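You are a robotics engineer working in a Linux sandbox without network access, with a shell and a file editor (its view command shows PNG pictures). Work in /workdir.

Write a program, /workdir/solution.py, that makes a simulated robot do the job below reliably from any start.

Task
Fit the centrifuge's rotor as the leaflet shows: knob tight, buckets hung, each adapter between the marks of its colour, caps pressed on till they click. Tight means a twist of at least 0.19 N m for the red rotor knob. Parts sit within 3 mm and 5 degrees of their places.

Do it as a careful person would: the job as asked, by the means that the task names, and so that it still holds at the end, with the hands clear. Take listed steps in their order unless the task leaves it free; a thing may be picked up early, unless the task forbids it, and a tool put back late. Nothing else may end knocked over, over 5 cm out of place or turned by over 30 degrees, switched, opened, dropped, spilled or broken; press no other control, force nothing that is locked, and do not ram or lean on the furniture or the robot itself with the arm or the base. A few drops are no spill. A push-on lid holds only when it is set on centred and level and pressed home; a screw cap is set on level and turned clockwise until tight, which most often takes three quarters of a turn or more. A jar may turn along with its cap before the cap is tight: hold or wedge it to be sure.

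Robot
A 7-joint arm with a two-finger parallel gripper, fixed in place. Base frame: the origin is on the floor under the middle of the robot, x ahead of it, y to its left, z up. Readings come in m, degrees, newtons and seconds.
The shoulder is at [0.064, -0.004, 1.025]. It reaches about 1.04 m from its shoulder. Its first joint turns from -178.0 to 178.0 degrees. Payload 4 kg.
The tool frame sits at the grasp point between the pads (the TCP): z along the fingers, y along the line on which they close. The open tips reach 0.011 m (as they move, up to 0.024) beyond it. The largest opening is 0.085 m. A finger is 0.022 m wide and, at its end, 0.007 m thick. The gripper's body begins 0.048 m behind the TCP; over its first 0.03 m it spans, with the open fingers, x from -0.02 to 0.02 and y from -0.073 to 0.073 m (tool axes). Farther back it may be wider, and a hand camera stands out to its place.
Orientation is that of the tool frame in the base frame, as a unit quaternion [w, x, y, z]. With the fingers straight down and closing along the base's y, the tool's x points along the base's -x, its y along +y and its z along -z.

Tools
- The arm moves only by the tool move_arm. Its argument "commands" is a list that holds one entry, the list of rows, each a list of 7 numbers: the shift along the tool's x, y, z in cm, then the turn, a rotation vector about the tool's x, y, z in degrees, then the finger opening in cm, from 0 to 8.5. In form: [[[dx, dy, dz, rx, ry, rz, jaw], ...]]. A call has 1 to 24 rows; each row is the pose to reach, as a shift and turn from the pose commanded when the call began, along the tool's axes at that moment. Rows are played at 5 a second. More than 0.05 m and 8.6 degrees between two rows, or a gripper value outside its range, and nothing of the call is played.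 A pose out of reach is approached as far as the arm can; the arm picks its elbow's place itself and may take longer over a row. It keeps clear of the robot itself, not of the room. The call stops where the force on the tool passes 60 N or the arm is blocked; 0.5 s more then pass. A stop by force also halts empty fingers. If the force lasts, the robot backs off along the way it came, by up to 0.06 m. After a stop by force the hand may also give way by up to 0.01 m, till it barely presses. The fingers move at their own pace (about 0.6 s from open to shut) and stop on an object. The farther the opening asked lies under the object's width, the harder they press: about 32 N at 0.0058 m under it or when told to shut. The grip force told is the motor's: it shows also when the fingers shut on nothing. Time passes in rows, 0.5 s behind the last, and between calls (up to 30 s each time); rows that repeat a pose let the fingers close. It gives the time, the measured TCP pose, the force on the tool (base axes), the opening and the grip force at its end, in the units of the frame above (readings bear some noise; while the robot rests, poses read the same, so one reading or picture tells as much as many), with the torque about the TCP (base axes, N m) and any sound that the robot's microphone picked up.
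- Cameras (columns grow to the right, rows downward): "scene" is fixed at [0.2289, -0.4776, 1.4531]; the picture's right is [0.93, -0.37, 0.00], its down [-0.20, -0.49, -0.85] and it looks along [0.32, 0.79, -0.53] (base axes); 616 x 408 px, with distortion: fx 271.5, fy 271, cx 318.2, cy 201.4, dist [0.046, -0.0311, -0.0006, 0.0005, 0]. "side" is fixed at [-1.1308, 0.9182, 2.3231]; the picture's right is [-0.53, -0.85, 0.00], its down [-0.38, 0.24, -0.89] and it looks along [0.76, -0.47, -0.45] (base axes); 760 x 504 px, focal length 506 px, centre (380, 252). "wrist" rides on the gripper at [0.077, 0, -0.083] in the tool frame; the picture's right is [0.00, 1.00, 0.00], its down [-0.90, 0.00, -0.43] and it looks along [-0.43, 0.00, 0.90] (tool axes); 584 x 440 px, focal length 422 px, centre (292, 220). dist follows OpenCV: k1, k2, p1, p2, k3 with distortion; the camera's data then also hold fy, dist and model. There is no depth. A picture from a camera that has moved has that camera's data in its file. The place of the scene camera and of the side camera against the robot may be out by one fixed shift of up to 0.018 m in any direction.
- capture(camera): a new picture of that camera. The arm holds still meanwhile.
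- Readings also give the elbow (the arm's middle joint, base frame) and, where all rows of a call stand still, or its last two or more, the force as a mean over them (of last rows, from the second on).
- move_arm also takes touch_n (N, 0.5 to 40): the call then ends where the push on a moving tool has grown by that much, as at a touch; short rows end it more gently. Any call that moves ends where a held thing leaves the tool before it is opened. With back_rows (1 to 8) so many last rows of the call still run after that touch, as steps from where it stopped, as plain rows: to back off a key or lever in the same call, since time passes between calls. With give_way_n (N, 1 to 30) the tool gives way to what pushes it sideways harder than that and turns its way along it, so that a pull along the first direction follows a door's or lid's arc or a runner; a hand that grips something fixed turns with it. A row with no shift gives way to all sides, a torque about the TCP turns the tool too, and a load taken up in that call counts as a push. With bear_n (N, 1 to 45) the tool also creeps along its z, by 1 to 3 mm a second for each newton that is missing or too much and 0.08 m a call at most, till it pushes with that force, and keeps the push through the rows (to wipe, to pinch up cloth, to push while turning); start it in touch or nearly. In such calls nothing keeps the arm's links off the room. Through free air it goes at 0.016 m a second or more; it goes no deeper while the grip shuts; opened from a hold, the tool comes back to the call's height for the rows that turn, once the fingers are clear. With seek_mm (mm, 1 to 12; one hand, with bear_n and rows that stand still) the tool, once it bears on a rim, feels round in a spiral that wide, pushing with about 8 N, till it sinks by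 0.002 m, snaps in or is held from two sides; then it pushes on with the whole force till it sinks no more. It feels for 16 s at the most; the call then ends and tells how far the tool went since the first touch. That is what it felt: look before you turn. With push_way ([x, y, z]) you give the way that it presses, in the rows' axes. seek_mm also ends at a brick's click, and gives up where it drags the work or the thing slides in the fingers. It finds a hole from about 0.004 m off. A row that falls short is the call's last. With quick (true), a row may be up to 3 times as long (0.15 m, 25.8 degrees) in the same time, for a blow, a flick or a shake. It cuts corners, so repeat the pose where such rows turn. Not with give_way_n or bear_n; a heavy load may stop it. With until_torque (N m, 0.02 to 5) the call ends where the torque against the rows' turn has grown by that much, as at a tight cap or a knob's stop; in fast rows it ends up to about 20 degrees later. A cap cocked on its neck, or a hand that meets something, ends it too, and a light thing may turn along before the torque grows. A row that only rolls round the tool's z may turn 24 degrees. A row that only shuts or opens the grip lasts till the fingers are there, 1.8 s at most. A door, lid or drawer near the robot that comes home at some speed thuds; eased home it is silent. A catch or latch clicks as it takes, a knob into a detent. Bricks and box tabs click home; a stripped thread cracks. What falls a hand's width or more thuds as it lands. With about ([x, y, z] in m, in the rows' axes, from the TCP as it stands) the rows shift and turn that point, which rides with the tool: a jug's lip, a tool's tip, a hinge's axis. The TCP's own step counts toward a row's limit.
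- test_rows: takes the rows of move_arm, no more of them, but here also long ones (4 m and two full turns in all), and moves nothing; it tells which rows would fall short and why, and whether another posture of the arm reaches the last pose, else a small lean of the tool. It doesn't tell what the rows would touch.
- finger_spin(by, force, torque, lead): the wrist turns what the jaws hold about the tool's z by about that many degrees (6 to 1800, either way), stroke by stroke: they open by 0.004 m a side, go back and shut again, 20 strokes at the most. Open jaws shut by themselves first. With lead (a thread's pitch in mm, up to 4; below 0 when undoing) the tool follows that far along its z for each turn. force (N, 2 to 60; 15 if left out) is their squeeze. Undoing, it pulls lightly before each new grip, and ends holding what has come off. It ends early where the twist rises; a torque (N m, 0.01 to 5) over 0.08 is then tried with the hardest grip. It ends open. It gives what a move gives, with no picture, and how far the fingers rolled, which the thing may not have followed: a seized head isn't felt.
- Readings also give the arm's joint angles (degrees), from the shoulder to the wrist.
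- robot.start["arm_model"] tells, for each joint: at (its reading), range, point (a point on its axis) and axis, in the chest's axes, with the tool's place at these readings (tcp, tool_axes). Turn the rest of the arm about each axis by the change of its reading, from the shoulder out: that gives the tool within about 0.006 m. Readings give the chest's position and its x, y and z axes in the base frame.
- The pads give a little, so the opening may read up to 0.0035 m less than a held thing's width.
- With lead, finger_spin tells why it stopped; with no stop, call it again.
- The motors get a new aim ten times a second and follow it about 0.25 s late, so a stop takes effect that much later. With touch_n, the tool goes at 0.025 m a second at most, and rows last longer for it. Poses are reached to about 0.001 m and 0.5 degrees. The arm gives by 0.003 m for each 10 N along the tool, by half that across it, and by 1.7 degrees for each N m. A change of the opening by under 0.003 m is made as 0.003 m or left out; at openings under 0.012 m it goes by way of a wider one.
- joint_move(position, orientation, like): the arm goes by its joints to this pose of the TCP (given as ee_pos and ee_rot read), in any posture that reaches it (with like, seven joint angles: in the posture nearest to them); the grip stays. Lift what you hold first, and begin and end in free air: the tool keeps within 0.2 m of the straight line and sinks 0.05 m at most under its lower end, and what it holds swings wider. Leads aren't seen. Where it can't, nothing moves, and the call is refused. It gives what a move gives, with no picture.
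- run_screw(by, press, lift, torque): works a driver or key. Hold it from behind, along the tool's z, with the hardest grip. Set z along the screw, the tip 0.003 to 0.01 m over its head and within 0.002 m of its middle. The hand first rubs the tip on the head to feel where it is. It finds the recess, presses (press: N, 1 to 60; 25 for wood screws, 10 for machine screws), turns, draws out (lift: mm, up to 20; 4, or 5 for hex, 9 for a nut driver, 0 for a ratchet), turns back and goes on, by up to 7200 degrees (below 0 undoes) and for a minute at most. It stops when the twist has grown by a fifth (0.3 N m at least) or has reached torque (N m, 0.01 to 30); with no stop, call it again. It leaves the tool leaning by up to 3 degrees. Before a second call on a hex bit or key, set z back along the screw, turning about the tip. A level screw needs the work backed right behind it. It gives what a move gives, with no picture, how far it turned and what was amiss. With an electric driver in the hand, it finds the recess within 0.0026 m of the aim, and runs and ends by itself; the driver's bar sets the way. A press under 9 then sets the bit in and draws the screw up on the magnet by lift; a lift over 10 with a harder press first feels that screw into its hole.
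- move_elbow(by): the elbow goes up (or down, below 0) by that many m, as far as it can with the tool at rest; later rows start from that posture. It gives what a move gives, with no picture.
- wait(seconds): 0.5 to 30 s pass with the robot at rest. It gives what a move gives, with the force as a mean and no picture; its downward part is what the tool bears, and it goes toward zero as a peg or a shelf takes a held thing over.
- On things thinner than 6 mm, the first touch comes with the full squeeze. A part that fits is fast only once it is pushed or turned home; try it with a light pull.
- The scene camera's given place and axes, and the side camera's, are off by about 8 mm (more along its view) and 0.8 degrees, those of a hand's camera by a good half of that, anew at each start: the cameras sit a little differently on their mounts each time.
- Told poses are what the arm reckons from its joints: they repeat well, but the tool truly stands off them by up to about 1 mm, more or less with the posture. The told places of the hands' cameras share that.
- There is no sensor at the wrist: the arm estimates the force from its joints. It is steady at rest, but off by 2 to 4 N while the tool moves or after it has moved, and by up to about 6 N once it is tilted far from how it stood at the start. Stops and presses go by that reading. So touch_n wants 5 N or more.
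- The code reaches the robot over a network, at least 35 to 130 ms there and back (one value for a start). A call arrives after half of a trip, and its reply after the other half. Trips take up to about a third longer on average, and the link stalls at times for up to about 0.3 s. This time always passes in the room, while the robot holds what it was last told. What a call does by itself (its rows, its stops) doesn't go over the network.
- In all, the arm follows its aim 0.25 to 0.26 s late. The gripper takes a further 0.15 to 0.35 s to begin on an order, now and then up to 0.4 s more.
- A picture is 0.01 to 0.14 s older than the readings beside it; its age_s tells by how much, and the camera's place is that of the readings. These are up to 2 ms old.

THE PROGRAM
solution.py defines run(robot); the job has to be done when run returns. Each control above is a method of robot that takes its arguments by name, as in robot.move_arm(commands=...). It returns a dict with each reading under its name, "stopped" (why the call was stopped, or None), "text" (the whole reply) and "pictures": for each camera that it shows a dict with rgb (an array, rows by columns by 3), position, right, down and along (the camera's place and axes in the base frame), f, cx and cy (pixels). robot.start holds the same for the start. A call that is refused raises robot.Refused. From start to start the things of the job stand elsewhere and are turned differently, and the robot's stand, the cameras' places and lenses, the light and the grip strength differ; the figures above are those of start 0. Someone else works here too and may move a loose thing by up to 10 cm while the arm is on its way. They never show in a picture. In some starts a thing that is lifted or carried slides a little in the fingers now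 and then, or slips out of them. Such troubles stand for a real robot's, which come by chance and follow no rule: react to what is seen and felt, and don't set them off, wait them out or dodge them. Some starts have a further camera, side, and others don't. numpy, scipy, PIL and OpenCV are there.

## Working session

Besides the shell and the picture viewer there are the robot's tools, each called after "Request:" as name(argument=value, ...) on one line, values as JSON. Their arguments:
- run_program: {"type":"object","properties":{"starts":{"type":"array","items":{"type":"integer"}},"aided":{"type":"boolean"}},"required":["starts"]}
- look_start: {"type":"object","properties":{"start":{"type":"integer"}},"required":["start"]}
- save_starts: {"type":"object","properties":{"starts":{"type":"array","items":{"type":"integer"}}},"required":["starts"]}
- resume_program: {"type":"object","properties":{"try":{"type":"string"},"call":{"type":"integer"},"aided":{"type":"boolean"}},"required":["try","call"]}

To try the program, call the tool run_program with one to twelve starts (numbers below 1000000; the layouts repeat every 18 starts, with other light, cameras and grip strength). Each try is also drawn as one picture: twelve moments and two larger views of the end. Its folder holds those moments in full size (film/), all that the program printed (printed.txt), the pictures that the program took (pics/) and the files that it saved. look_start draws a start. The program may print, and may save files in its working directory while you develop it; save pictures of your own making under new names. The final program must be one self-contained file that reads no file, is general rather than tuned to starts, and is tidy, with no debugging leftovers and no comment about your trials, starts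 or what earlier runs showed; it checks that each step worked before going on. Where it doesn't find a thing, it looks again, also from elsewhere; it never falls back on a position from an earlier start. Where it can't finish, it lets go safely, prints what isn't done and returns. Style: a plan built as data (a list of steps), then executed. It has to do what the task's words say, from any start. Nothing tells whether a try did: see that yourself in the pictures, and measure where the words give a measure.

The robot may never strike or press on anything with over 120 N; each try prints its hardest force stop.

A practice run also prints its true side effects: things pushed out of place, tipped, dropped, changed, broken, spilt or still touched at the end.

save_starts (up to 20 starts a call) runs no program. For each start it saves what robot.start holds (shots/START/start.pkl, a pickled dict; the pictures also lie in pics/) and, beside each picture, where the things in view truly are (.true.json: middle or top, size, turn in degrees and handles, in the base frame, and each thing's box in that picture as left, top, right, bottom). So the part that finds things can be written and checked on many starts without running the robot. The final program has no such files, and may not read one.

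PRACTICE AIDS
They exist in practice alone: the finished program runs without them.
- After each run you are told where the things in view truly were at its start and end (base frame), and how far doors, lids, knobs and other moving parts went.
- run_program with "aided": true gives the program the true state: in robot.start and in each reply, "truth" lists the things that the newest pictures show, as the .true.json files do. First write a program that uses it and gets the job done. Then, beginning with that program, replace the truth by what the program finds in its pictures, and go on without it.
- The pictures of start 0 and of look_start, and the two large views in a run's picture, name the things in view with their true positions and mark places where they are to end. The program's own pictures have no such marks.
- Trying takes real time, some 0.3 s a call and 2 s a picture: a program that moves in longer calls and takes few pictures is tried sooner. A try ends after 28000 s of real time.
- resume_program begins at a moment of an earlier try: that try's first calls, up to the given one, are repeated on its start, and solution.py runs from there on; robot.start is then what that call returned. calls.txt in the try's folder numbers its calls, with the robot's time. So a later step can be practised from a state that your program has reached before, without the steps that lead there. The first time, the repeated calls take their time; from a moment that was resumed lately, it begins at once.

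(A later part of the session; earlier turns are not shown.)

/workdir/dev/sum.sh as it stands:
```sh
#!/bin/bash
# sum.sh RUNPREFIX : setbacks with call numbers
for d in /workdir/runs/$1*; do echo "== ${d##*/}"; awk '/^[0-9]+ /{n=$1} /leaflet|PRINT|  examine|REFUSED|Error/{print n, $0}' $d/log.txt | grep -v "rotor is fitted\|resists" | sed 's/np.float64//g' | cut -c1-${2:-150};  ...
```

Request:
run_program(starts=[103,104,105,106,107,108,109,110,111,112,113,114])

```text
start 103: the program ran to its end; ended at 925 s after 460 calls; force stops 0; side effects: none; picture: runs/034_start103/film.png
truly, at the start (base frame, m): rotor middle [0.31, 0.435, 0.755], turned -50.0 degrees; rotor bucket middle [0.503, 0.092, 0.778], turned -51.0 degrees; yellow tube adapter middle [0.429, 0.521, 0.783], turned -47.0 degrees; rotor bucket middle [0.569, -0.012, 0.778], turned -37.0 degrees; blue tube adapter middle [0.369, 0.551, 0.783], turned 168.0 degrees; rotor bucket middle [0.576, 0.157, 0.778], turned -21.0 degrees; yellow tube adapter middle [0.296, 0.678, 0.783], turned -48.0 degrees; rotor bucket middle [0.64, 0.064, 0.778], turned -28.0 degrees; blue tube adapter middle [0.197, 0.554, 0.783], turned 80.0 degrees; red rotor knob middle [0.111, 0.496, 0.75], turned -14.0 degrees; green bucket cap middle [0.728, 0.218, 0.753], turned 166.0 degrees; green bucket cap middle [0.763, 0.09, 0.753], turned -46.0 degrees; green bucket cap middle [0.63, -0.067, 0.753], turned -34.0 degrees; green bucket cap middle [0.834, 0.046, 0.753], turned -28.0 degrees
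truly, at the end (base frame, m): rotor middle [0.492, 0.307, 0.847], turned -48.0 degrees; rotor bucket middle [0.446, 0.266, 0.828], turned 42.0 degrees; rotor bucket middle [0.451, 0.352, 0.828], turned -49.0 degrees; rotor bucket middle [0.534, 0.26, 0.828], turned 132.0 degrees; rotor bucket middle [0.538, 0.347, 0.828], turned -138.0 degrees; red rotor knob middle [0.491, 0.307, 0.872], turned -53.0 degrees; green bucket cap middle [0.538, 0.347, 0.873], turned 26.0 degrees; green bucket cap middle [0.534, 0.26, 0.873], turned -26.0 degrees; green bucket cap middle [0.446, 0.266, 0.873], turned 6.0 degrees; green bucket cap middle [0.451, 0.352, 0.873], turned -8.0 degrees; swing-out centrifuge lid middle [0.633, 0.43, 1.038], turned to 115.0 degrees (shut 0.0, open 115.0)
truly, parts that move: swing-out centrifuge lid turns from 0 (shut) to 115 (open) degrees: 115 at the start, 115 to 115 on the way, 115 at the end
The knob resists with about 0.49 N m.
The rotor is fitted.
calls 460 cpu 81

start 104: the program ran to its end; ended at 962 s after 480 calls; force stops 0; side effects: none; picture: runs/034_start104/film.png
truly, at the start (base frame, m): rotor middle [0.27, 0.321, 0.755], turned 2.0 degrees; rotor bucket middle [0.542, -0.016, 0.778], turned -56.0 degrees; yellow tube adapter middle [0.455, 0.443, 0.783], turned -46.0 degrees; rotor bucket middle [0.61, -0.06, 0.778], turned -31.0 degrees; blue tube adapter middle [0.395, 0.418, 0.783], turned -180.0 degrees; rotor bucket middle [0.63, 0.06, 0.778], turned -40.0 degrees; yellow tube adapter middle [0.27, 0.523, 0.783], turned -42.0 degrees; rotor bucket middle [0.696, -0.005, 0.778], turned -58.0 degrees; blue tube adapter middle [0.335, 0.464, 0.783], turned -45.0 degrees; red rotor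 knob middle [0.224, 0.485, 0.75], turned -74.0 degrees; green bucket cap middle [0.741, 0.262, 0.753], turned -34.0 degrees; green bucket cap middle [0.777, 0.056, 0.753], turned -13.0 degrees; green bucket cap middle [0.699, -0.151, 0.753], turned -69.0 degrees; green bucket cap middle [0.83, -0.052, 0.753], turned -61.0 degrees; swing-out centrifuge lid middle [0.639, 0.348, 1.038], turned to 115.0 degrees (shut 0.0, open 115.0)
truly, at the end (base frame, m): rotor middle [0.505, 0.217, 0.847], turned -45.0 degrees; rotor bucket middle [0.461, 0.174, 0.828], turned 45.0 degrees; rotor bucket middle [0.55, 0.173, 0.828], turned -45.0 degrees; rotor bucket middle [0.55, 0.259, 0.828], turned -135.0 degrees; rotor bucket middle [0.462, 0.261, 0.828], turned -44.0 degrees; red rotor knob middle [0.505, 0.217, 0.872], turned -110.0 degrees; green bucket cap middle [0.461, 0.174, 0.873], turned 126.0 degrees; green bucket cap middle [0.549, 0.259, 0.873], turned -133.0 degrees; green bucket cap middle [0.462, 0.261, 0.873], turned -48.0 degrees; green bucket cap middle [0.55, 0.173, 0.873], turned -41.0 degrees; swing-out centrifuge lid middle [0.639, 0.348, 1.038], turned to 115.0 degrees (shut 0.0, open 115.0)
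truly, parts that move: swing-out centrifuge lid turns from 0 (shut) to 115 (open) degrees: 115 at the start, 115 to 115 on the way, 115 at the end
The knob resists with about 0.40 N m.
The rotor is fitted.
calls 480 cpu 91

start 105: the program ran to its end; ended at 894 s after 461 calls; force stops 0; side effects: none; picture: runs/034_start105/film.png
truly, at the start (base frame, m): rotor middle [0.206, 0.467, 0.755], turned -51.0 degrees; rotor bucket middle [0.515, 0.118, 0.778], turned -44.0 degrees; rotor bucket middle [0.55, 0.028, 0.778], turned -41.0 degrees; blue tube adapter middle [0.303, 0.59, 0.783], turned -66.0 degrees; rotor bucket middle [0.57, 0.187, 0.778], turned -33.0 degrees; yellow tube adapter middle [0.264, 0.699, 0.783], turned -18.0 degrees; rotor bucket middle [0.637, 0.112, 0.778], turned -42.0 degrees; blue tube adapter middle [0.133, 0.621, 0.783], turned -64.0 degrees; red rotor knob middle [0.043, 0.53, 0.75], turned -61.0 degrees; green bucket cap middle [0.689, 0.341, 0.753], turned -59.0 degrees; green bucket cap middle [0.716, 0.189, 0.753], turned -14.0 degrees; green bucket cap middle [0.66, -0.024, 0.753], turned 175.0 degrees; green bucket cap middle [0.723, 0.069, 0.753], turned -13.0 degrees; swing-out centrifuge lid middle [0.554, 0.479, 1.038], turned to 115.0 degrees (shut 0.0, open 115.0)
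truly, at the end (base frame, m): rotor middle [0.426, 0.343, 0.847], turned -44.0 degrees; rotor bucket middle [0.383, 0.387, 0.828], turned -44.0 degrees; rotor bucket middle [0.383, 0.298, 0.828], turned 47.0 degrees; rotor bucket middle [0.469, 0.386, 0.828], turned -134.0 degrees; rotor bucket middle [0.47, 0.298, 0.828], turned -44.0 degrees; red rotor knob middle [0.426, 0.343, 0.872], turned -114.0 degrees; green bucket cap middle [0.383, 0.387, 0.873], turned 61.0 degrees; green bucket cap middle [0.469, 0.386, 0.873], turned 172.0 degrees; green bucket cap middle [0.383, 0.298, 0.873], turned -146.0 degrees; green bucket cap middle [0.47, 0.298, 0.873], turned 26.0 degrees; swing-out centrifuge lid middle [0.554, 0.479, 1.038], turned to 115.0 degrees (shut 0.0, open 115.0)
truly, parts that move: swing-out centrifuge lid turns from 0 (shut) to 115 (open) degrees: 115 at the start, 115 to 115 on the way, 115 at the end
The knob resists with about 0.53 N m.
The rotor is fitted.
calls 461 cpu 82

start 106: the program ran to its end; ended at 1015 s after 528 calls; force stops 0; side effects: none; picture: runs/034_start106/film.png
truly, at the start (base frame, m): rotor middle [0.353, 0.356, 0.755], turned -143.0 degrees; rotor bucket middle [0.576, -0.024, 0.778], turned -54.0 degrees; yellow tube adapter middle [0.522, 0.497, 0.783], turned 33.0 degrees; rotor bucket middle [0.659, -0.058, 0.778], turned -43.0 degrees; blue tube adapter middle [0.453, 0.547, 0.783], turned -31.0 degrees; rotor bucket middle [0.643, 0.039, 0.778], turned -58.0 degrees; yellow tube adapter middle [0.348, 0.591, 0.783], turned 85.0 degrees; rotor bucket middle [0.754, 0.004, 0.778], turned -51.0 degrees; blue tube adapter middle [0.284, 0.464, 0.783], turned -35.0 degrees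; red rotor knob middle [0.2, 0.506, 0.75], turned -17.0 degrees; green bucket cap middle [0.783, 0.153, 0.753], turned -34.0 degrees; green bucket cap middle [0.887, 0.129, 0.753], turned -84.0 degrees; green bucket cap middle [0.7, -0.122, 0.753], turned -54.0 degrees; green bucket cap middle [0.873, -0.043, 0.753], turned 2.0 degrees; swing-out centrifuge lid middle [0.696, 0.36, 1.038], turned to 115.0 degrees (shut 0.0, open 115.0)
truly, at the end (base frame, m): rotor middle [0.554, 0.238, 0.847], turned 130.0 degrees; rotor bucket middle [0.508, 0.198, 0.828], turned 40.0 degrees; rotor bucket middle [0.515, 0.285, 0.828], turned -50.0 degrees; rotor bucket middle [0.602, 0.278, 0.828], turned -139.0 degrees; rotor bucket middle [0.594, 0.189, 0.828], turned -50.0 degrees; red rotor knob middle [0.554, 0.238, 0.872], turned -96.0 degrees; green bucket cap middle [0.515, 0.285, 0.873], turned -33.0 degrees; green bucket cap middle [0.507, 0.198, 0.873], turned -96.0 degrees; green bucket cap middle [0.594, 0.189, 0.873], turned -27.0 degrees; green bucket cap middle [0.602, 0.278, 0.873], turned 22.0 degrees; swing-out centrifuge lid middle [0.696, 0.36, 1.038], turned to 115.0 degrees (shut 0.0, open 115.0)
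truly, parts that move: swing-out centrifuge lid turns from 0 (shut) to 115 (open) degrees: 115 at the start, 115 to 115 on the way, 115 at the end
The knob resists with about 0.61 N m.
hang bucket 3: the bucket is no longer seen where it was
set cap 1 on: the part slipped out of the fingers
set cap 4 on: the cap is no longer seen where it was
The rotor is fitted.
calls 528 cpu 102

start 107: the program ran to its end; ended at 1007 s after 487 calls; force stops 0; side effects: none; picture: runs/034_start107/film.png
truly, at the start (base frame, m): rotor middle [0.293, 0.304, 0.755], turned -20.0 degrees; rotor bucket middle [0.574, 0.001, 0.778], turned -29.0 degrees; yellow tube adapter middle [0.438, 0.431, 0.783], turned 169.0 degrees; rotor bucket middle [0.645, -0.076, 0.778], turned -38.0 degrees; blue tube adapter middle [0.371, 0.459, 0.783], turned -36.0 degrees; rotor bucket middle [0.646, 0.067, 0.778], turned -46.0 degrees; yellow tube adapter middle [0.323, 0.508, 0.783], turned -44.0 degrees; rotor bucket middle [0.691, 0.009, 0.778], turned -35.0 degrees; blue tube adapter middle [0.231, 0.499, 0.783], turned -144.0 degrees; red rotor knob middle [0.153, 0.389, 0.75], turned 85.0 degrees; green bucket cap middle [0.741, 0.245, 0.753], turned -10.0 degrees; green bucket cap middle [0.777, 0.078, 0.753], turned -131.0 degrees; green bucket cap middle [0.741, -0.163, 0.753], turned -39.0 degrees; green bucket cap middle [0.793, -0.048, 0.753], turned 153.0 degrees
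truly, at the end (base frame, m): rotor middle [0.516, 0.209, 0.847], turned -44.0 degrees; rotor bucket middle [0.473, 0.166, 0.828], turned 46.0 degrees; rotor bucket middle [0.472, 0.251, 0.828], turned -44.0 degrees; rotor bucket middle [0.56, 0.253, 0.828], turned -134.0 degrees; rotor bucket middle [0.562, 0.166, 0.828], turned -44.0 degrees; red rotor knob middle [0.516, 0.209, 0.872], turned 31.0 degrees; green bucket cap middle [0.473, 0.166, 0.873], turned 151.0 degrees; green bucket cap middle [0.56, 0.253, 0.873], turned 108.0 degrees; green bucket cap middle [0.472, 0.251, 0.873], turned -19.0 degrees; green bucket cap middle [0.562, 0.166, 0.873], turned 172.0 degrees; swing-out centrifuge lid middle [0.645, 0.344, 1.038], turned to 115.0 degrees (shut 0.0, open 115.0)
truly, parts that move: swing-out centrifuge lid turns from 0 (shut) to 115 (open) degrees: 115 at the start, 115 to 115 on the way, 115 at the end
The knob resists with about 0.57 N m.
hang bucket 3: the bucket is no longer seen where it was
The rotor is fitted.
calls 487 cpu 96

start 108: the program ran to its end; ended at 953 s after 487 calls; force stops 0; side effects: none; picture: runs/034_start108/film.png
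truly, at the start (base frame, m): rotor middle [0.313, 0.303, 0.755], turned 81.0 degrees; rotor bucket middle [0.55, -0.043, 0.778], turned -59.0 degrees; yellow tube adapter middle [0.486, 0.4, 0.783], turned 22.0 degrees; rotor bucket middle [0.584, -0.119, 0.778], turned -47.0 degrees; blue tube adapter middle [0.531, 0.463, 0.783], turned -49.0 degrees; rotor bucket middle [0.609, 0.023, 0.778], turned -42.0 degrees; yellow tube adapter middle [0.397, 0.509, 0.783], turned -61.0 degrees; rotor bucket middle [0.672, -0.065, 0.778], turned -42.0 degrees; blue tube adapter middle [0.331, 0.541, 0.783], turned -64.0 degrees; red rotor knob middle [0.212, 0.402, 0.75], turned -38.0 degrees; green bucket cap middle [0.736, 0.054, 0.753], turned -47.0 degrees; green bucket cap middle [0.832, 0.0, 0.753], turned 119.0 degrees; green bucket cap middle [0.684, -0.23, 0.753], turned 175.0 degrees; green bucket cap middle [0.72, -0.131, 0.753], turned -109.0 degrees; swing-out centrifuge lid middle [0.672, 0.279, 1.038], turned to 115.0 degrees (shut 0.0, open 115.0)
truly, at the end (base frame, m): rotor middle [0.524, 0.163, 0.847], turned 128.0 degrees; rotor bucket middle [0.561, 0.113, 0.828], turned -52.0 degrees; rotor bucket middle [0.476, 0.124, 0.828], turned 38.0 degrees; rotor bucket middle [0.487, 0.212, 0.828], turned -52.0 degrees; rotor bucket middle [0.574, 0.2, 0.828], turned -143.0 degrees; red rotor knob middle [0.524, 0.164, 0.872], turned -80.0 degrees; green bucket cap middle [0.574, 0.2, 0.873], turned -166.0 degrees; green bucket cap middle [0.561, 0.113, 0.873], turned 119.0 degrees; green bucket cap middle [0.476, 0.124, 0.873], turned -145.0 degrees; green bucket cap middle [0.487, 0.212, 0.873], turned -89.0 degrees; swing-out centrifuge lid middle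 [0.672, 0.279, 1.038], turned to 115.0 degrees (shut 0.0, open 115.0)
truly, parts that move: swing-out centrifuge lid turns from 0 (shut) to 115 (open) degrees: 115 at the start, 115 to 115 on the way, 115 at the end
The knob resists with about 0.54 N m.
The rotor is fitted.
calls 487 cpu 87

start 109: the program ran to its end; ended at 956 s after 494 calls; force stops 0; side effects: none; picture: runs/034_start109/film.png
truly, at the start (base frame, m): rotor middle [0.232, 0.474, 0.755], turned -34.0 degrees; rotor bucket middle [0.507, 0.113, 0.778], turned 76.0 degrees; yellow tube adapter middle [0.392, 0.605, 0.783], turned -60.0 degrees; rotor bucket middle [0.567, 0.044, 0.778], turned -48.0 degrees; blue tube adapter middle [0.356, 0.551, 0.783], turned -107.0 degrees; rotor bucket middle [0.581, 0.186, 0.778], turned -53.0 degrees; yellow tube adapter middle [0.22, 0.682, 0.783], turned -73.0 degrees; rotor bucket middle [0.623, 0.105, 0.778], turned -54.0 degrees; blue tube adapter middle [0.145, 0.629, 0.783], turned -43.0 degrees; red rotor knob middle [0.081, 0.575, 0.75], turned -58.0 degrees; green bucket cap middle [0.695, 0.343, 0.753], turned 172.0 degrees; green bucket cap middle [0.69, 0.174, 0.753], turned -83.0 degrees; green bucket cap middle [0.661, -0.015, 0.753], turned -62.0 degrees; green bucket cap middle [0.749, 0.101, 0.753], turned -16.0 degrees
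truly, at the end (base frame, m): rotor middle [0.443, 0.343, 0.847], turned -47.0 degrees; rotor bucket middle [0.397, 0.301, 0.828], turned -137.0 degrees; rotor bucket middle [0.485, 0.296, 0.828], turned -47.0 degrees; rotor bucket middle [0.49, 0.384, 0.828], turned -138.0 degrees; rotor bucket middle [0.402, 0.389, 0.828], turned -47.0 degrees; red rotor knob middle [0.444, 0.343, 0.872], turned -112.0 degrees; green bucket cap middle [0.397, 0.301, 0.873], turned -29.0 degrees; green bucket cap middle [0.485, 0.296, 0.873], turned -63.0 degrees; green bucket cap middle [0.402, 0.389, 0.873], turned -22.0 degrees; green bucket cap middle [0.49, 0.384, 0.873], turned -136.0 degrees; swing-out centrifuge lid middle [0.581, 0.47, 1.038], turned to 115.0 degrees (shut 0.0, open 115.0)
truly, parts that move: swing-out centrifuge lid turns from 0 (shut) to 115 (open) degrees: 115 at the start, 115 to 115 on the way, 115 at the end
The knob resists with about 0.57 N m.
hang bucket 2: the part slipped out of the fingers
The rotor is fitted.
calls 494 cpu 97

start 110: the program ran to its end; ended at 950 s after 472 calls; force stops 0; side effects: none; picture: runs/034_start110/film.png
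truly, at the start (base frame, m): rotor middle [0.28, 0.507, 0.755], turned 33.0 degrees; rotor bucket middle [0.544, 0.125, 0.778], turned -11.0 degrees; yellow tube adapter middle [0.421, 0.536, 0.783], turned -26.0 degrees; rotor bucket middle [0.589, 0.038, 0.778], turned -50.0 degrees; blue tube adapter middle [0.387, 0.599, 0.783], turned -39.0 degrees; rotor bucket middle [0.608, 0.2, 0.778], turned -39.0 degrees; yellow tube adapter middle [0.317, 0.648, 0.783], turned -43.0 degrees; rotor bucket middle [0.659, 0.097, 0.778], turned -152.0 degrees; blue tube adapter middle [0.215, 0.655, 0.783], turned -74.0 degrees; red rotor knob middle [0.113, 0.552, 0.75], turned -142.0 degrees; green bucket cap middle [0.721, 0.258, 0.753], turned -145.0 degrees; green bucket cap middle [0.731, 0.163, 0.753], turned -73.0 degrees; green bucket cap middle [0.68, -0.053, 0.753], turned -27.0 degrees; green bucket cap middle [0.767, 0.053, 0.753], turned -24.0 degrees
truly, at the end (base frame, m): rotor middle [0.505, 0.349, 0.847], turned -48.0 degrees; rotor bucket middle [0.551, 0.39, 0.828], turned -139.0 degrees; rotor bucket middle [0.458, 0.309, 0.828], turned 41.0 degrees; rotor bucket middle [0.464, 0.396, 0.828], turned 133.0 degrees; rotor bucket middle [0.546, 0.303, 0.828], turned -48.0 degrees; red rotor knob middle [0.505, 0.349, 0.872], turned 179.0 degrees; green bucket cap middle [0.464, 0.396, 0.873], turned -66.0 degrees; green bucket cap middle [0.551, 0.39, 0.873], turned 167.0 degrees; green bucket cap middle [0.458, 0.309, 0.873], turned 13.0 degrees; green bucket cap middle [0.546, 0.303, 0.873], turned 16.0 degrees; swing-out centrifuge lid middle [0.646, 0.472, 1.038], turned to 115.0 degrees (shut 0.0, open 115.0)
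truly, parts that move: swing-out centrifuge lid turns from 0 (shut) to 115 (open) degrees: 115 at the start, 115 to 115 on the way, 115 at the end
The knob resists with about 0.49 N m.
hang bucket 4: the bucket is no longer seen where it was
The rotor is fitted.
calls 472 cpu 90

start 111: the program ran to its end; ended at 930 s after 478 calls; force stops 0; side effects: none; picture: runs/034_start111/film.png
truly, at the start (base frame, m): rotor middle [0.3, 0.433, 0.755], turned 142.0 degrees; rotor bucket middle [0.565, 0.058, 0.778], turned 87.0 degrees; rotor bucket middle [0.614, -0.022, 0.778], turned -58.0 degrees; blue tube adapter middle [0.394, 0.544, 0.783], turned 134.0 degrees; rotor bucket middle [0.643, 0.119, 0.778], turned 123.0 degrees; yellow tube adapter middle [0.345, 0.651, 0.783], turned -58.0 degrees; rotor bucket middle [0.689, 0.06, 0.778], turned -43.0 degrees; blue tube adapter middle [0.234, 0.561, 0.783], turned -54.0 degrees; red rotor knob middle [0.129, 0.486, 0.75], turned 94.0 degrees; green bucket cap middle [0.71, 0.175, 0.753], turned 8.0 degrees; green bucket cap middle [0.817, 0.117, 0.753], turned -53.0 degrees; green bucket cap middle [0.655, -0.114, 0.753], turned -58.0 degrees; green bucket cap middle [0.778, -0.03, 0.753], turned -76.0 degrees; swing-out centrifuge lid middle [0.648, 0.406, 1.038], turned to 115.0 degrees (shut 0.0, open 115.0)
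truly, at the end (base frame, m): rotor middle [0.506, 0.285, 0.847], turned 131.0 degrees; rotor bucket middle [0.459, 0.245, 0.828], turned -139.0 degrees; rotor bucket middle [0.553, 0.326, 0.828], turned -139.0 degrees; rotor bucket middle [0.466, 0.333, 0.828], turned 130.0 degrees; rotor bucket middle [0.547, 0.239, 0.828], turned -49.0 degrees; red rotor knob middle [0.506, 0.284, 0.872], turned 55.0 degrees; green bucket cap middle [0.547, 0.239, 0.873], turned 48.0 degrees; green bucket cap middle [0.466, 0.333, 0.873], turned -13.0 degrees; green bucket cap middle [0.459, 0.245, 0.873], turned -19.0 degrees; green bucket cap middle [0.553, 0.326, 0.873], turned 162.0 degrees; swing-out centrifuge lid middle [0.648, 0.406, 1.038], turned to 115.0 degrees (shut 0.0, open 115.0)
truly, parts that move: swing-out centrifuge lid turns from 0 (shut) to 115 (open) degrees: 115 at the start, 115 to 115 on the way, 115 at the end
set the rotor on the spindle: the rotor is no longer seen where it was
The knob resists with about 0.55 N m.
The rotor is fitted.
calls 478 cpu 93

start 112: the program ran to its end; ended at 941 s after 479 calls; force stops 0; side effects: none; picture: runs/034_start112/film.png
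truly, at the start (base frame, m): rotor middle [0.168, 0.458, 0.755], turned -38.0 degrees; rotor bucket middle [0.455, 0.141, 0.778], turned 98.0 degrees; yellow tube adapter middle [0.33, 0.594, 0.783], turned -71.0 degrees; rotor bucket middle [0.552, 0.069, 0.778], turned 49.0 degrees; blue tube adapter middle [0.231, 0.586, 0.783], turned -43.0 degrees; rotor bucket middle [0.538, 0.194, 0.778], turned -59.0 degrees; yellow tube adapter middle [0.178, 0.632, 0.783], turned -5.0 degrees; rotor bucket middle [0.602, 0.13, 0.778], turned -46.0 degrees; blue tube adapter middle [0.083, 0.606, 0.783], turned -160.0 degrees; red rotor knob middle [0.039, 0.519, 0.75], turned -66.0 degrees; green bucket cap middle [0.612, 0.283, 0.753], turned -37.0 degrees; green bucket cap middle [0.692, 0.195, 0.753], turned -51.0 degrees; green bucket cap middle [0.589, -0.022, 0.753], turned -43.0 degrees; green bucket cap middle [0.724, 0.105, 0.753], turned -34.0 degrees; swing-out centrifuge lid middle [0.513, 0.486, 1.038], turned to 115.0 degrees (shut 0.0, open 115.0)
truly, at the end (base frame, m): rotor middle [0.391, 0.343, 0.847], turned -41.0 degrees; rotor bucket middle [0.351, 0.297, 0.828], turned -131.0 degrees; rotor bucket middle [0.432, 0.391, 0.828], turned -131.0 degrees; rotor bucket middle [0.439, 0.303, 0.828], turned -42.0 degrees; rotor bucket middle [0.345, 0.385, 0.828], turned -40.0 degrees; red rotor knob middle [0.391, 0.343, 0.872], turned -116.0 degrees; green bucket cap middle [0.345, 0.385, 0.873], turned 43.0 degrees; green bucket cap middle [0.439, 0.303, 0.873], turned -51.0 degrees; green bucket cap middle [0.351, 0.297, 0.873], turned -2.0 degrees; green bucket cap middle [0.432, 0.391, 0.873], turned -155.0 degrees; swing-out centrifuge lid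 middle [0.513, 0.486, 1.038], turned to 115.0 degrees (shut 0.0, open 115.0)
truly, parts that move: swing-out centrifuge lid turns from 0 (shut) to 115 (open) degrees: 115 at the start, 115 to 115 on the way, 115 at the end
The knob resists with about 0.44 N m.
hang bucket 1: the bucket is no longer seen where it was
The rotor is fitted.
calls 479 cpu 97

start 113: the program ran to its end; ended at 1048 s after 528 calls; force stops 0; side effects: none; picture: runs/034_start113/film.png
truly, at the start (base frame, m): rotor middle [0.229, 0.437, 0.755], turned 35.0 degrees; rotor bucket middle [0.472, 0.044, 0.778], turned -57.0 degrees; yellow tube adapter middle [0.524, 0.529, 0.783], turned -89.0 degrees; rotor bucket middle [0.536, -0.026, 0.778], turned -50.0 degrees; blue tube adapter middle [0.373, 0.643, 0.783], turned 55.0 degrees; rotor bucket middle [0.548, 0.141, 0.778], turned -61.0 degrees; yellow tube adapter middle [0.275, 0.679, 0.783], turned -46.0 degrees; rotor bucket middle [0.605, 0.061, 0.778], turned -18.0 degrees; blue tube adapter middle [0.161, 0.614, 0.783], turned -76.0 degrees; red rotor knob middle [0.095, 0.535, 0.75], turned -74.0 degrees; green bucket cap middle [0.685, 0.252, 0.753], turned 34.0 degrees; green bucket cap middle [0.69, 0.124, 0.753], turned -40.0 degrees; green bucket cap middle [0.622, -0.059, 0.753], turned -42.0 degrees; green bucket cap middle [0.766, 0.035, 0.753], turned -46.0 degrees; swing-out centrifuge lid middle [0.587, 0.429, 1.038], turned to 115.0 degrees (shut 0.0, open 115.0)
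truly, at the end (base frame, m): rotor middle [0.444, 0.308, 0.847], turned -49.0 degrees; rotor bucket middle [0.398, 0.267, 0.828], turned 42.0 degrees; yellow tube adapter middle [0.485, 0.26, 0.837], turned -89.0 degrees; rotor bucket middle [0.404, 0.354, 0.828], turned -49.0 degrees; blue tube adapter middle [0.493, 0.347, 0.837], turned -130.0 degrees; rotor bucket middle [0.485, 0.26, 0.828], turned -49.0 degrees; yellow tube adapter middle [0.404, 0.354, 0.837], turned -65.0 degrees; rotor bucket middle [0.493, 0.348, 0.828], turned -139.0 degrees; blue tube adapter middle [0.398, 0.266, 0.837], turned -116.0 degrees; red rotor knob middle [0.444, 0.308, 0.872], turned -133.0 degrees; green bucket cap middle [0.404, 0.354, 0.873], turned 1.0 degrees; green bucket cap middle [0.493, 0.348, 0.873], turned -180.0 degrees; green bucket cap middle [0.398, 0.267, 0.873], turned -2.0 degrees; green bucket cap middle [0.485, 0.26, 0.873], turned -6.0 degrees; swing-out centrifuge lid middle [0.587, 0.429, 1.038], turned to 115.0 degrees (shut 0.0, open 115.0)
truly, parts that move: swing-out centrifuge lid turns from 0 (shut) to 115 (open) degrees: 115 at the start, 10.7 to 115 on the way, 115 at the end
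The knob resists with about 0.58 N m.
set cap 3 on: the part slipped out of the fingers
The rotor is fitted.
calls 528 cpu 96

start 114: the program ran to its end; ended at 1150 s after 544 calls; force stops 0; side effects: spin adapter2 on the floor; picture: runs/034_start114/film.png
truly, at the start (base frame, m): rotor middle [0.287, 0.456, 0.755], turned -24.0 degrees; rotor bucket middle [0.555, 0.107, 0.778], turned -35.0 degrees; yellow tube adapter middle [0.402, 0.54, 0.783], turned -46.0 degrees; rotor bucket middle [0.608, 0.054, 0.778], turned -45.0 degrees; blue tube adapter middle [0.356, 0.573, 0.783], turned -39.0 degrees; rotor bucket middle [0.613, 0.225, 0.778], turned -170.0 degrees; yellow tube adapter middle [0.231, 0.68, 0.783], turned 107.0 degrees; rotor bucket middle [0.671, 0.121, 0.778], turned -55.0 degrees; blue tube adapter middle [0.199, 0.607, 0.783], turned -116.0 degrees; red rotor knob middle [0.132, 0.506, 0.75], turned -52.0 degrees; green bucket cap middle [0.758, 0.327, 0.753], turned -73.0 degrees; green bucket cap middle [0.808, 0.182, 0.753], turned -73.0 degrees; green bucket cap middle [0.734, -0.008, 0.753], turned 136.0 degrees; green bucket cap middle [0.775, 0.081, 0.753], turned 66.0 degrees
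truly, at the end (base frame, m): rotor middle [0.498, 0.346, 0.847], turned -44.0 degrees; rotor bucket middle [0.456, 0.3, 0.828], turned 46.0 degrees; yellow tube adapter middle [0.453, 0.388, 0.837], turned -145.0 degrees; rotor bucket middle [0.544, 0.303, 0.828], turned -43.0 degrees; blue tube adapter middle [0.456, 0.3, 0.837], turned 46.0 degrees; rotor bucket middle [0.54, 0.391, 0.828], turned 46.0 degrees; yellow tube adapter middle [0.102, 1.053, 0.018], turned -27.0 degrees; rotor bucket middle [0.453, 0.388, 0.828], turned -43.0 degrees; blue tube adapter middle [0.54, 0.391, 0.837], turned 63.0 degrees; red rotor knob middle [0.498, 0.347, 0.872], turned -86.0 degrees; green bucket cap middle [0.758, 0.327, 0.753], turned -73.0 degrees; green bucket cap middle [0.808, 0.182, 0.753], turned -73.0 degrees; green bucket cap middle [0.734, -0.008, 0.753], turned 136.0 degrees; green bucket cap middle [0.775, 0.081, 0.753], turned 66.0 degrees; swing-out centrifuge lid middle [0.626, 0.484, 1.038], turned to 115.0 degrees (shut 0.0, open 115.0)
truly, parts that move: swing-out centrifuge lid turns from 0 (shut) to 115 (open) degrees: 115 at the start, 115 to 115 on the way, 115 at the end
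The knob resists with about 0.59 N m.
hang bucket 2: the part slipped out of the fingers
put blue adapter 1 between the blue marks: the part slipped out of the fingers
put blue adapter 2 between the blue marks: the blue adapter has shifted in the fingers
put blue adapter 2 between the blue marks: the part slipped out of the fingers
put blue adapter 2 between the blue marks: the part slipped out of the fingers
put yellow adapter 1 between the yellow marks: the part slipped out of the fingers
put yellow adapter 2 between the yellow marks: the part was not found
put yellow adapter 2 between the yellow marks: the part was not found
put yellow adapter 2 between the yellow marks: the part was not found
put yellow adapter 2 between the yellow marks: the part was not found
put yellow adapter 2 between the yellow marks: the part was not found
put yellow adapter 2 between the yellow marks: the yellow adapter is nowhere to be seen on the bench
Not done: put yellow adapter 2 between the yellow marks; set cap 1 on; set cap 2 on; set cap 3 on; set cap 4 on; press cap 1 till it clicks; press cap 2 till it clicks; press cap 3 till it clicks; press cap 4 till it clicks; check that every part sits in its place
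calls 544 cpu 106
```

View /workdir/runs/034_start114/film.png

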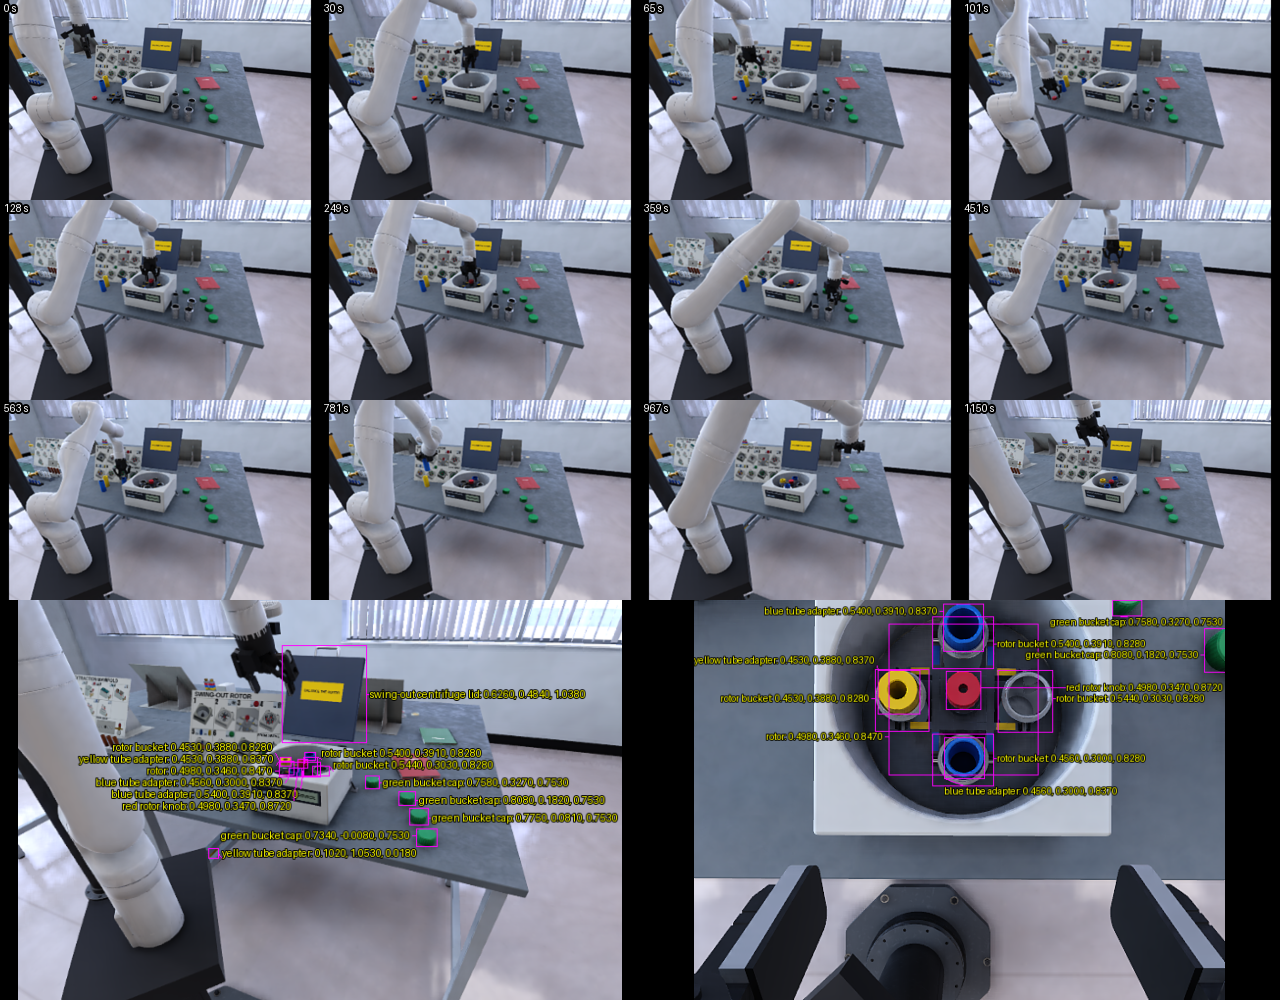

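```bash
cd /workdir && bash dev/sum.sh 034_start114; cat dev/lg.sh; cat dev/show.py
```

```text
== 034_start114
18    leaflet 13.5
133 PRINT hang bucket 2: the part slipped out of the fingers
141    examine bucket [((0.81), 78), ((0.61), 10), ((0.17), -132), ((0.13), -69)]
141    examined 0.81 0
234 PRINT put blue adapter 1 between the blue marks: the part slipped out of the fingers
243    examine blue adapter [((0.11), -107), ((0.14), -70), ((0.84), 61), ((0.95), 90)]
243    examined 0.95 90
284 PRINT put blue adapter 2 between the blue marks: the blue adapter has shifted in the fingers
309 PRINT put blue adapter 2 between the blue marks: the part slipped out of the fingers
317    examine blue adapter [((0.06), -121), ((0.09), -81), ((1.0), 86), ((0.82), 64)]
317    examined 1.0 90
328 PRINT put blue adapter 2 between the blue marks: the part slipped out of the fingers
336    examine blue adapter [((0.08), -116), ((0.11), -74), ((1.0), 113), ((1.0), 100)]
336    examined 1.0 90
395 PRINT put yellow adapter 1 between the yellow marks: the part slipped out of the fingers
443 PRINT put yellow adapter 2 between the yellow marks: the part was not found
463 PRINT put yellow adapter 2 between the yellow marks: the part was not found
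483 PRINT put yellow adapter 2 between the yellow marks: the part was not found
503 PRINT put yellow adapter 2 between the yellow marks: the part was not found
523 PRINT put yellow adapter 2 between the yellow marks: the part was not found
543 Error Traceback (most recent call last):
543 PRINT put yellow adapter 2 between the yellow marks: the yellow adapter is nowhere to be seen on the bench
544 PRINT Not done: put yellow adapter 2 between the yellow marks; set cap 1 on; set cap 2 on; set cap 3 on; set cap 4 on; press cap 1 till it clicks;
#!/bin/bash
# lg.sh RUN from to : compact log between call numbers
awk -v a=$2 -v b=$3 '/^[0-9]+ /{n=$1} n>=a && n<=b' /workdir/runs/$1/log.txt | sed -e 's/ q \[[^]]*\]//' -e "s/{'touch_n': 7}/touch/" -e 's/: the force on the tool.*//' -e 's/ t [0-9.]* / /' -e 's/  */ /g' -e "s/capture .*/cap/" | cut -c1-${4:-170}
import sys; sys.path.insert(0,'/workdir/dev')
from lib import *
ims=[];lab=[];run=None
for a in sys.argv[1:]:
    if '_' in a: run=a; continue
    v=W(f'/workdir/runs/{run}/{int(a):04d}.pkl'); ims.append(gam(v.d['rgb'],.8)); lab.append(run+' '+a)
sheet(ims,'/workdir/v/a.png',min(3,len(ims)),1.0,lab)
```

```bash
cd /workdir && bash dev/lg.sh 034_start114 222 236; echo ....; bash dev/lg.sh 034_start114 270 330; echo ....; bash dev/lg.sh 034_start114 383 403
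```

```text
222 joint_move [0.442, 0.3525, 0.9725] F [-0.2, 0.4, -1.2] M -0.19 w 0.0852 
223 cap
 inspect ('rotor', None) 1.0 [-0.2 -0.2 92.7 -0. 0. 89.6]
 inspect ('knob', None) 1.0 [ 0.2 0.2 122.7 -0. 0. 0. ]
 inspect ('bucket', 0) 0.75 [ 0.2 61. 50. -0. -0. -90. ]
 inspect ('bucket', 3) 0.68 [ 61. 0.1 50. 0. 0. 179.8]
 inspect ('bucket', 2) 0.8 [ -1.1 -62.8 49.6 -0. -0. -90.4]
 inspect ('bucket', 1) 0.64 [-62.3 -0.2 50. -0. 0. -0.2]
STEP put blue adapter 1 between the blue marks
 grasp blue adapter [ 68. 259. 43.] merit 11.7 lean 0 twist 37 open 0.053 away [-0. 0. 0.17]
 grasp blue adapter [-14. 397. 43.] merit 12.0 lean 0 twist 3 open 0.053 away [-0. 0. 0.17]
224 joint_move [0.3548, 0.5724, 1.0084] F [-0.8, -1.0, -1.1] M 0.02 w 0.0852 
225 move_arm [0.3549, 0.5724, 1.0084] F [-0.7, -1.0, -1.2] M 0.03 w 0.0532 
226 cap
 loose blu(68,258) blu(-14,396) yel(74,202) cap(162,-202) cap(-98,-415) cap(-5,-383) cap(90,-338) yel(60,423) missing {}
227 move_arm [0.3551, 0.5726, 0.8762] F [-1.1, 0.0, -1.5] M -0.05 w 0.0532 
228 cap
 loose blu(68,258) yel(74,202) blu(-14,396) cap(162,-202) cap(-98,-415) cap(-5,-383) cap(90,-338) yel(60,423) missing {}
229 move_arm touch [0.3553, 0.5727, 0.8364] F [0.1, -1.0, -1.3] M -0.01 w 0.0532 
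230 cap
 loose blu(69,258) yel(74,202) blu(-14,396) cap(162,-202) cap(-98,-415) cap(-5,-383) cap(90,-338) yel(60,423) missing {}
231 move_arm [0.3554, 0.5729, 0.8365] F [-0.6, -0.5, -2.1] M -0.01 w 0.036 
232 move_arm [0.3556, 0.5737, 0.8425] F [-1.2, 0.0, -2.3] M -0.05 w 0.036 
233 move_arm [0.3556, 0.5737, 0.8424] F [-1.3, 0.2, -2.2] M -0.06 w 0.036 
234 move_arm [0.3553, 0.5725, 0.9431] F [0.2, 0.2, -1.9] M 0.05 w 0.0 stopped in row 5: the held thing left the tool; the commande
PRINT put blue adapter 1 between the blue marks: the part slipped out of the fingers
235 move_arm [0.3548, 0.5728, 1.0082] F [1.1, 0.7, -2.5] M -0.14 w 0.0 
236 joint_move [0.2548, 0.5261, 1.133] F [-0.2, 0.8, -1.7] M -0.19 w 0.0 
....
270 cap
 inspect ('rotor', None) 0.99 [-0.3 -0.4 92.5 -0. 0. 89.6]
 inspect ('knob', None) 0.99 [ 0.1 -0. 122.4 -0. 0. 0. ]
 inspect ('bucket', 0) 0.72 [ 0.1 61. 49.6 -0. -0. -90. ]
 inspect ('bucket', 3) 0.53 [ 60.4 -0.2 49.6 0. 0. 179.8]
 inspect ('bucket', 2) 0.79 [ -1.2 -63.1 49.6 -0. -0. -90.4]
 inspect ('bucket', 1) 0.68 [-62.5 -0.5 49.7 -0. 0. -0.2]
 inspect ('blue adapter', 3) 0.99 [ 61.2 0.2 54. -0. -0. 133. ]
STEP put blue adapter 2 between the blue marks
 grasp blue adapter [-21. 313. 18.] merit 5.4 lean 30 twist 120 open 0.053 away [0. 0. 0.17]
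271 joint_move [0.2053, 0.5314, 0.9432] F [-0.1, -0.2, -1.7] M -0.26 w 0.0852 
272 move_arm [0.2054, 0.5314, 0.9431] F [-0.2, -0.2, -1.7] M -0.26 w 0.0532 
273 cap
 loose blu(-20,313 t89) yel(74,203) yel(61,423) cap(162,-202) cap(-98,-415) cap(-5,-383) cap(90,-338) missing {}
274 move_arm [0.2048, 0.5309, 0.8113] F [-0.6, 1.3, -2.7] M -0.28 w 0.0532 
275 cap
 loose blu(-19,312 t89) yel(74,203) yel(61,423) cap(162,-202) cap(-98,-415) cap(-5,-383) cap(90,-338) missing {}
276 move_arm touch [0.2057, 0.5321, 0.7711] F [0.6, -1.0, -0.8] M -0.18 w 0.0532 
277 cap
 loose blu(-19,312 t89) yel(74,203) yel(61,423) cap(162,-202) cap(-98,-415) cap(-5,-383) cap(90,-338) missing {}
278 move_arm [0.2056, 0.5321, 0.7713] F [0.6, -0.9, -0.8] M -0.16 w 0.036 
279 move_arm [0.2055, 0.5316, 0.7772] F [-0.3, 0.3, -3.9] M -0.31 w 0.036 
280 move_arm [0.2055, 0.5317, 0.7771] F [-0.3, 0.3, -3.9] M -0.31 w 0.036 
281 move_arm [0.2053, 0.531, 0.9429] F [0.1, 0.6, -2.8] M -0.28 w 0.036 
282 cap
 share 0.95
 held blue adapter in cf [ 15.6 289.9 190. -109.4 31.8 109.2] in hand [-38.3 -0.4 36.8] [49.7 0.1]
283 joint_move [0.2601, 0.5545, 1.0068] F [-3.0, -0.3, -0.4] M -0.45 w 0.036 
284 cap
 share 0.99
 held blue adapter in cf [ -2.9 326.3 172.1 0.3 0.1 53.3] in hand [-38.1 -0.6 37. ] [49.5 0.3]
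PRINT put blue adapter 2 between the blue marks: the blue adapter has shifted in the fingers
285 joint_move [0.1811, 0.5771, 1.0063] F [-0.8, 0.2, -0.7] M -0.17 w 0.036 
286 joint_move [0.1733, 0.3661, 0.8523] F [-1.9, 1.5, -2.5] M -0.26 w 0.036 
287 joint_move [0.289, 0.5647, 1.0058] F [0.0, 0.6, -2.0] M -0.39 w 0.036 
288 cap
 share 0.99
 held blue adapter in cf [ 29.3 300.4 171. 0.2 0.2 -7. ] in hand [-38.3 -0.5 37.1] [49.6 0.3]
289 move_arm [0.289, 0.564, 0.8441] F [-0.4, 0.5, -1.6] M -0.22 w 0.036 
290 cap
 share 0.99
 held blue adapter in cf [ 29. 300.1 9.7 0.2 0.2 -7.1] in hand [-38.2 -0.5 37. ] [49.6 0.3]
291 move_arm [0.2889, 0.5644, 0.8451] F [-0.4, 0.8, -1.4] M -0.27 w 0.036 
292 move_arm touch [0.2897, 0.5647, 0.8348] F [-0.5, 1.2, -1.0] M -0.26 w 0.036 stopped in row 4
293 cap
 share 0.97
 held blue adapter in cf [ 29.5 299.6 0. 0.2 0.3 -7.2] in hand [-38.3 -0.4 36.9] [49.7 0.2]
294 move_arm [0.2894, 0.5646, 0.8345] F [-0.7, 1.0, -1.5] M -0.28 w 0.0449 
295 move_arm [0.2892, 0.5639, 0.8797] F [-1.2, 1.3, -1.2] M -0.54 w 0.0449 
296 joint_move [0.2552, 0.5263, 1.1329] F [-0.2, 0.1, -2.1] M -0.37 w 0.0449 
297 move_arm [0.2552, 0.5263, 1.1329] F [-0.1, 0.3, -2.0] M -0.38 w 0.0848 
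298 cap
 loose yel(74,202) yel(60,422) blu(29,299) cap(162,-202) cap(-98,-415) cap(-5,-383) cap(90,-338) missing {}
STEP put blue adapter 2 between the blue marks
 grasp blue adapter [ 29. 299. 43.] merit 12.0 lean 0 twist 3 open 0.053 away [ 0. -0. 0.17]
299 joint_move [0.2986, 0.5718, 1.0091] F [0.1, -0.2, -0.5] M -0.23 w 0.0848 
300 move_arm [0.2984, 0.5719, 1.0089] F [0.1, -0.2, -0.6] M -0.23 w 0.0528 
301 cap
 loose yel(75,201) yel(60,422) blu(29,299) cap(162,-202) cap(-98,-415) cap(-5,-383) cap(90,-338) missing {}
302 move_arm [0.2994, 0.5725, 0.8769] F [0.7, 0.3, -1.5] M -0.1 w 0.0528 
303 cap
 loose yel(75,202) blu(29,299) yel(60,422) cap(162,-202) cap(-98,-415) cap(-5,-383) cap(90,-338) missing {}
304 move_arm touch [0.2992, 0.5719, 0.8367] F [0.2, 0.1, -0.6] M -0.05 w 0.0528 
305 cap
 loose blu(29,299) yel(75,202) yel(60,422) cap(162,-202) cap(-98,-415) cap(-5,-383) cap(90,-338) missing {}
306 move_arm [0.2994, 0.572, 0.8371] F [0.2, 0.2, -0.5] M -0.06 w 0.036 
307 move_arm [0.2993, 0.5719, 0.8421] F [0.7, -0.3, -2.8] M -0.02 w 0.036 
308 move_arm [0.2994, 0.572, 0.8423] F [0.7, -0.4, -2.7] M -0.03 w 0.036 
309 move_arm [0.299, 0.5718, 0.9722] F [-1.0, 0.2, -3.0] M -0.21 w 0.0 stopped in row 6: the held thing left the tool; the commande
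PRINT put blue adapter 2 between the blue marks: the part slipped out of the fingers
310 move_arm [0.2985, 0.5719, 1.009] F [1.1, 0.1, -3.1] M 0.01 w 0.0 
311 joint_move [0.2549, 0.5262, 1.1328] F [1.5, 2.5, -3.1] M -0.18 w 0.0 
312 move_arm [0.255, 0.5264, 1.1324] F [1.0, 2.4, -3.3] M -0.2 w 0.0848 
313 cap
 loose yel(83,194) yel(60,422) blu(-56,215 t90) cap(162,-202) cap(-98,-415) cap(-5,-383) cap(90,-338) missing {}
314 joint_move [0.2214, 0.4955, 0.9312] F [0.1, 0.5, -2.0] M -0.2 w 0.0848 
315 cap
316 joint_move [0.2115, 0.4339, 0.9312] F [0.5, 1.0, -1.0] M -0.17 w 0.0848 
317 cap
 examine blue adapter [(np.float64(0.06), -121), (np.float64(0.09), -81), (np.float64(1.0), 86), (np.float64(0.82), 64)]
 examined 1.0 90
STEP put blue adapter 2 between the blue marks
 grasp blue adapter [-56. 216. 18.] None
 grasp blue adapter [-56. 216. 18.] None
 grasp blue adapter [-56. 216. 18.] merit 9.9 lean 5 twist 85 open 0.053 away [0. 0. 0.17]
318 joint_move [0.2639, 0.4737, 0.9444] F [0.0, -0.7, -1.9] M 0.05 w 0.0848 
319 move_arm [0.2628, 0.4741, 0.9451] F [0.1, 0.2, -3.2] M -0.04 w 0.0528 
320 cap
 loose yel(84,194) blu(-56,216 t89) yel(60,422) cap(162,-202) cap(-98,-415) cap(-5,-383) cap(90,-338) missing {}
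321 move_arm [0.2627, 0.4735, 0.812] F [-0.3, 0.2, -1.3] M -0.13 w 0.0528 
322 cap
 loose blu(-55,216 t89) yel(84,194) yel(60,422) cap(162,-202) cap(-98,-415) cap(-5,-383) cap(90,-338) missing {}
323 move_arm touch [0.2628, 0.4737, 0.7726] F [1.3, -0.6, -0.2] M 0.02 w 0.0528 
324 cap
 loose blu(-55,216 t89) yel(84,194) yel(60,422) cap(162,-202) cap(-98,-415) cap(-5,-383) cap(90,-338) missing {}
325 move_arm [0.2628, 0.4736, 0.7726] F [1.2, -0.5, 0.0] M 0.01 w 0.0368 
326 move_arm [0.263, 0.4741, 0.7846] F [-0.2, 1.1, -3.2] M -0.29 w 0.0368 
327 move_arm [0.301, 0.5144, 0.7849] F [-0.4, -0.4, -1.0] M -0.11 w 0.0368 
328 move_arm [0.3013, 0.5149, 0.8767] F [0.3, 0.6, -1.9] M -0.06 w 0.0 stopped in row 5: the held thing left the tool; the commande
PRINT put blue adapter 2 between the blue marks: the part slipped out of the fingers
329 move_arm [0.2629, 0.473, 0.9445] F [-1.0, 0.8, -1.7] M -0.15 w 0.0 
330 joint_move [0.2555, 0.526, 1.1331] F [-1.3, 0.7, -1.9] M -0.3 w 0.0 
....
383 joint_move [0.4415, 0.3527, 0.9727] F [1.0, 1.2, -1.3] M -0.2 w 0.0852 
384 cap
 inspect ('rotor', None) 1.0 [-0.5 -0.3 92.7 -0. 0. 89.6]
 inspect ('knob', None) 0.97 [ -0.1 0.1 122.7 -0. 0. 0. ]
 inspect ('bucket', 0) 0.7 [ -0.2 60.9 50. -0. -0. -90. ]
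 inspect ('bucket', 3) 0.53 [ 60.1 0. 50. 0. 0. 179.8]
 inspect ('bucket', 2) 0.78 [ -1.3 -62.9 49.7 -0. -0. -90.4]
 inspect ('bucket', 1) 0.52 [-63.1 -0.6 51.2 -0. 0. -0.2]
 inspect ('blue adapter', 3) 0.96 [ 60.9 0.3 54.1 -0. -0. 133. ]
 inspect ('blue adapter', 1) 1.0 [-62.8 -0.9 54.5 -0. -0. 13. ]
STEP put yellow adapter 1 between the yellow marks
 grasp yellow adapter [ 84. 194. 43.] merit 11.2 lean 0 twist 63 open 0.053 away [-0. 0. 0.17]
 grasp yellow adapter [ 61. 423. 43.] merit 12.0 lean 0 twist 4 open 0.053 away [-0. 0. 0.17]
385 joint_move [0.2301, 0.6798, 1.0093] F [-0.3, -0.7, -2.4] M -0.13 w 0.0852 
386 move_arm [0.2301, 0.6798, 1.0092] F [-0.3, -0.7, -2.4] M -0.13 w 0.0532 
387 cap
 loose yel(83,193) yel(60,422) cap(162,-202) cap(-98,-415) cap(-5,-383) cap(90,-338) missing {}
388 move_arm [0.2304, 0.6784, 0.8767] F [-0.9, -0.2, -0.6] M -0.17 w 0.0532 
389 cap
 loose yel(61,422) yel(83,193) cap(162,-202) cap(-98,-415) cap(-5,-383) cap(90,-338) missing {}
390 move_arm touch [0.2305, 0.68, 0.8371] F [-1.4, -1.4, -1.0] M -0.14 w 0.0532 
391 cap
 loose yel(61,422) yel(83,193) cap(162,-202) cap(-98,-415) cap(-5,-383) cap(90,-338) missing {}
392 move_arm [0.2304, 0.6799, 0.8367] F [-1.3, -1.3, -1.2] M -0.13 w 0.0368 
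393 move_arm [0.2307, 0.68, 0.8421] F [-0.7, 0.2, -2.5] M -0.24 w 0.0368 
394 move_arm [0.2308, 0.6801, 0.8423] F [-0.6, 0.1, -2.2] M -0.25 w 0.0368 
395 move_arm [0.23, 0.6797, 0.9255] F [0.2, 1.2, -2.8] M -0.24 w 0.0068 stopped in row 4: the held thing left the tool; the commande
PRINT put yellow adapter 1 between the yellow marks: the part slipped out of the fingers
396 move_arm [0.2302, 0.6791, 1.0078] F [-0.5, 0.2, -1.8] M -0.17 w 0.0 
397 joint_move [0.2553, 0.526, 1.1327] F [-0.5, 2.3, -1.4] M -0.28 w 0.0 thud, thud 
398 move_arm [0.2554, 0.5261, 1.1325] F [-1.4, 1.9, -0.6] M -0.33 w 0.0848 
399 cap
 loose yel(83,194) cap(162,-202) cap(-98,-415) cap(-5,-383) cap(90,-338) missing {'yellow adapter': 1}
400 joint_move [0.3523, 0.6006, 1.1323] F [-2.0, 0.8, -1.0] M -0.22 w 0.0848 
401 cap
 loose yel(83,194) cap(162,-202) cap(-98,-415) cap(-5,-383) cap(90,-338) missing {'yellow adapter': 1}
402 joint_move [0.6938, 0.1167, 1.1324] F [-0.2, 0.5, -2.8] M -0.11 w 0.0848 
403 cap
 loose cap(163,-202) cap(-98,-414) cap(-5,-383) cap(91,-338) yel(83,194) missing {'yellow adapter': 1}
```

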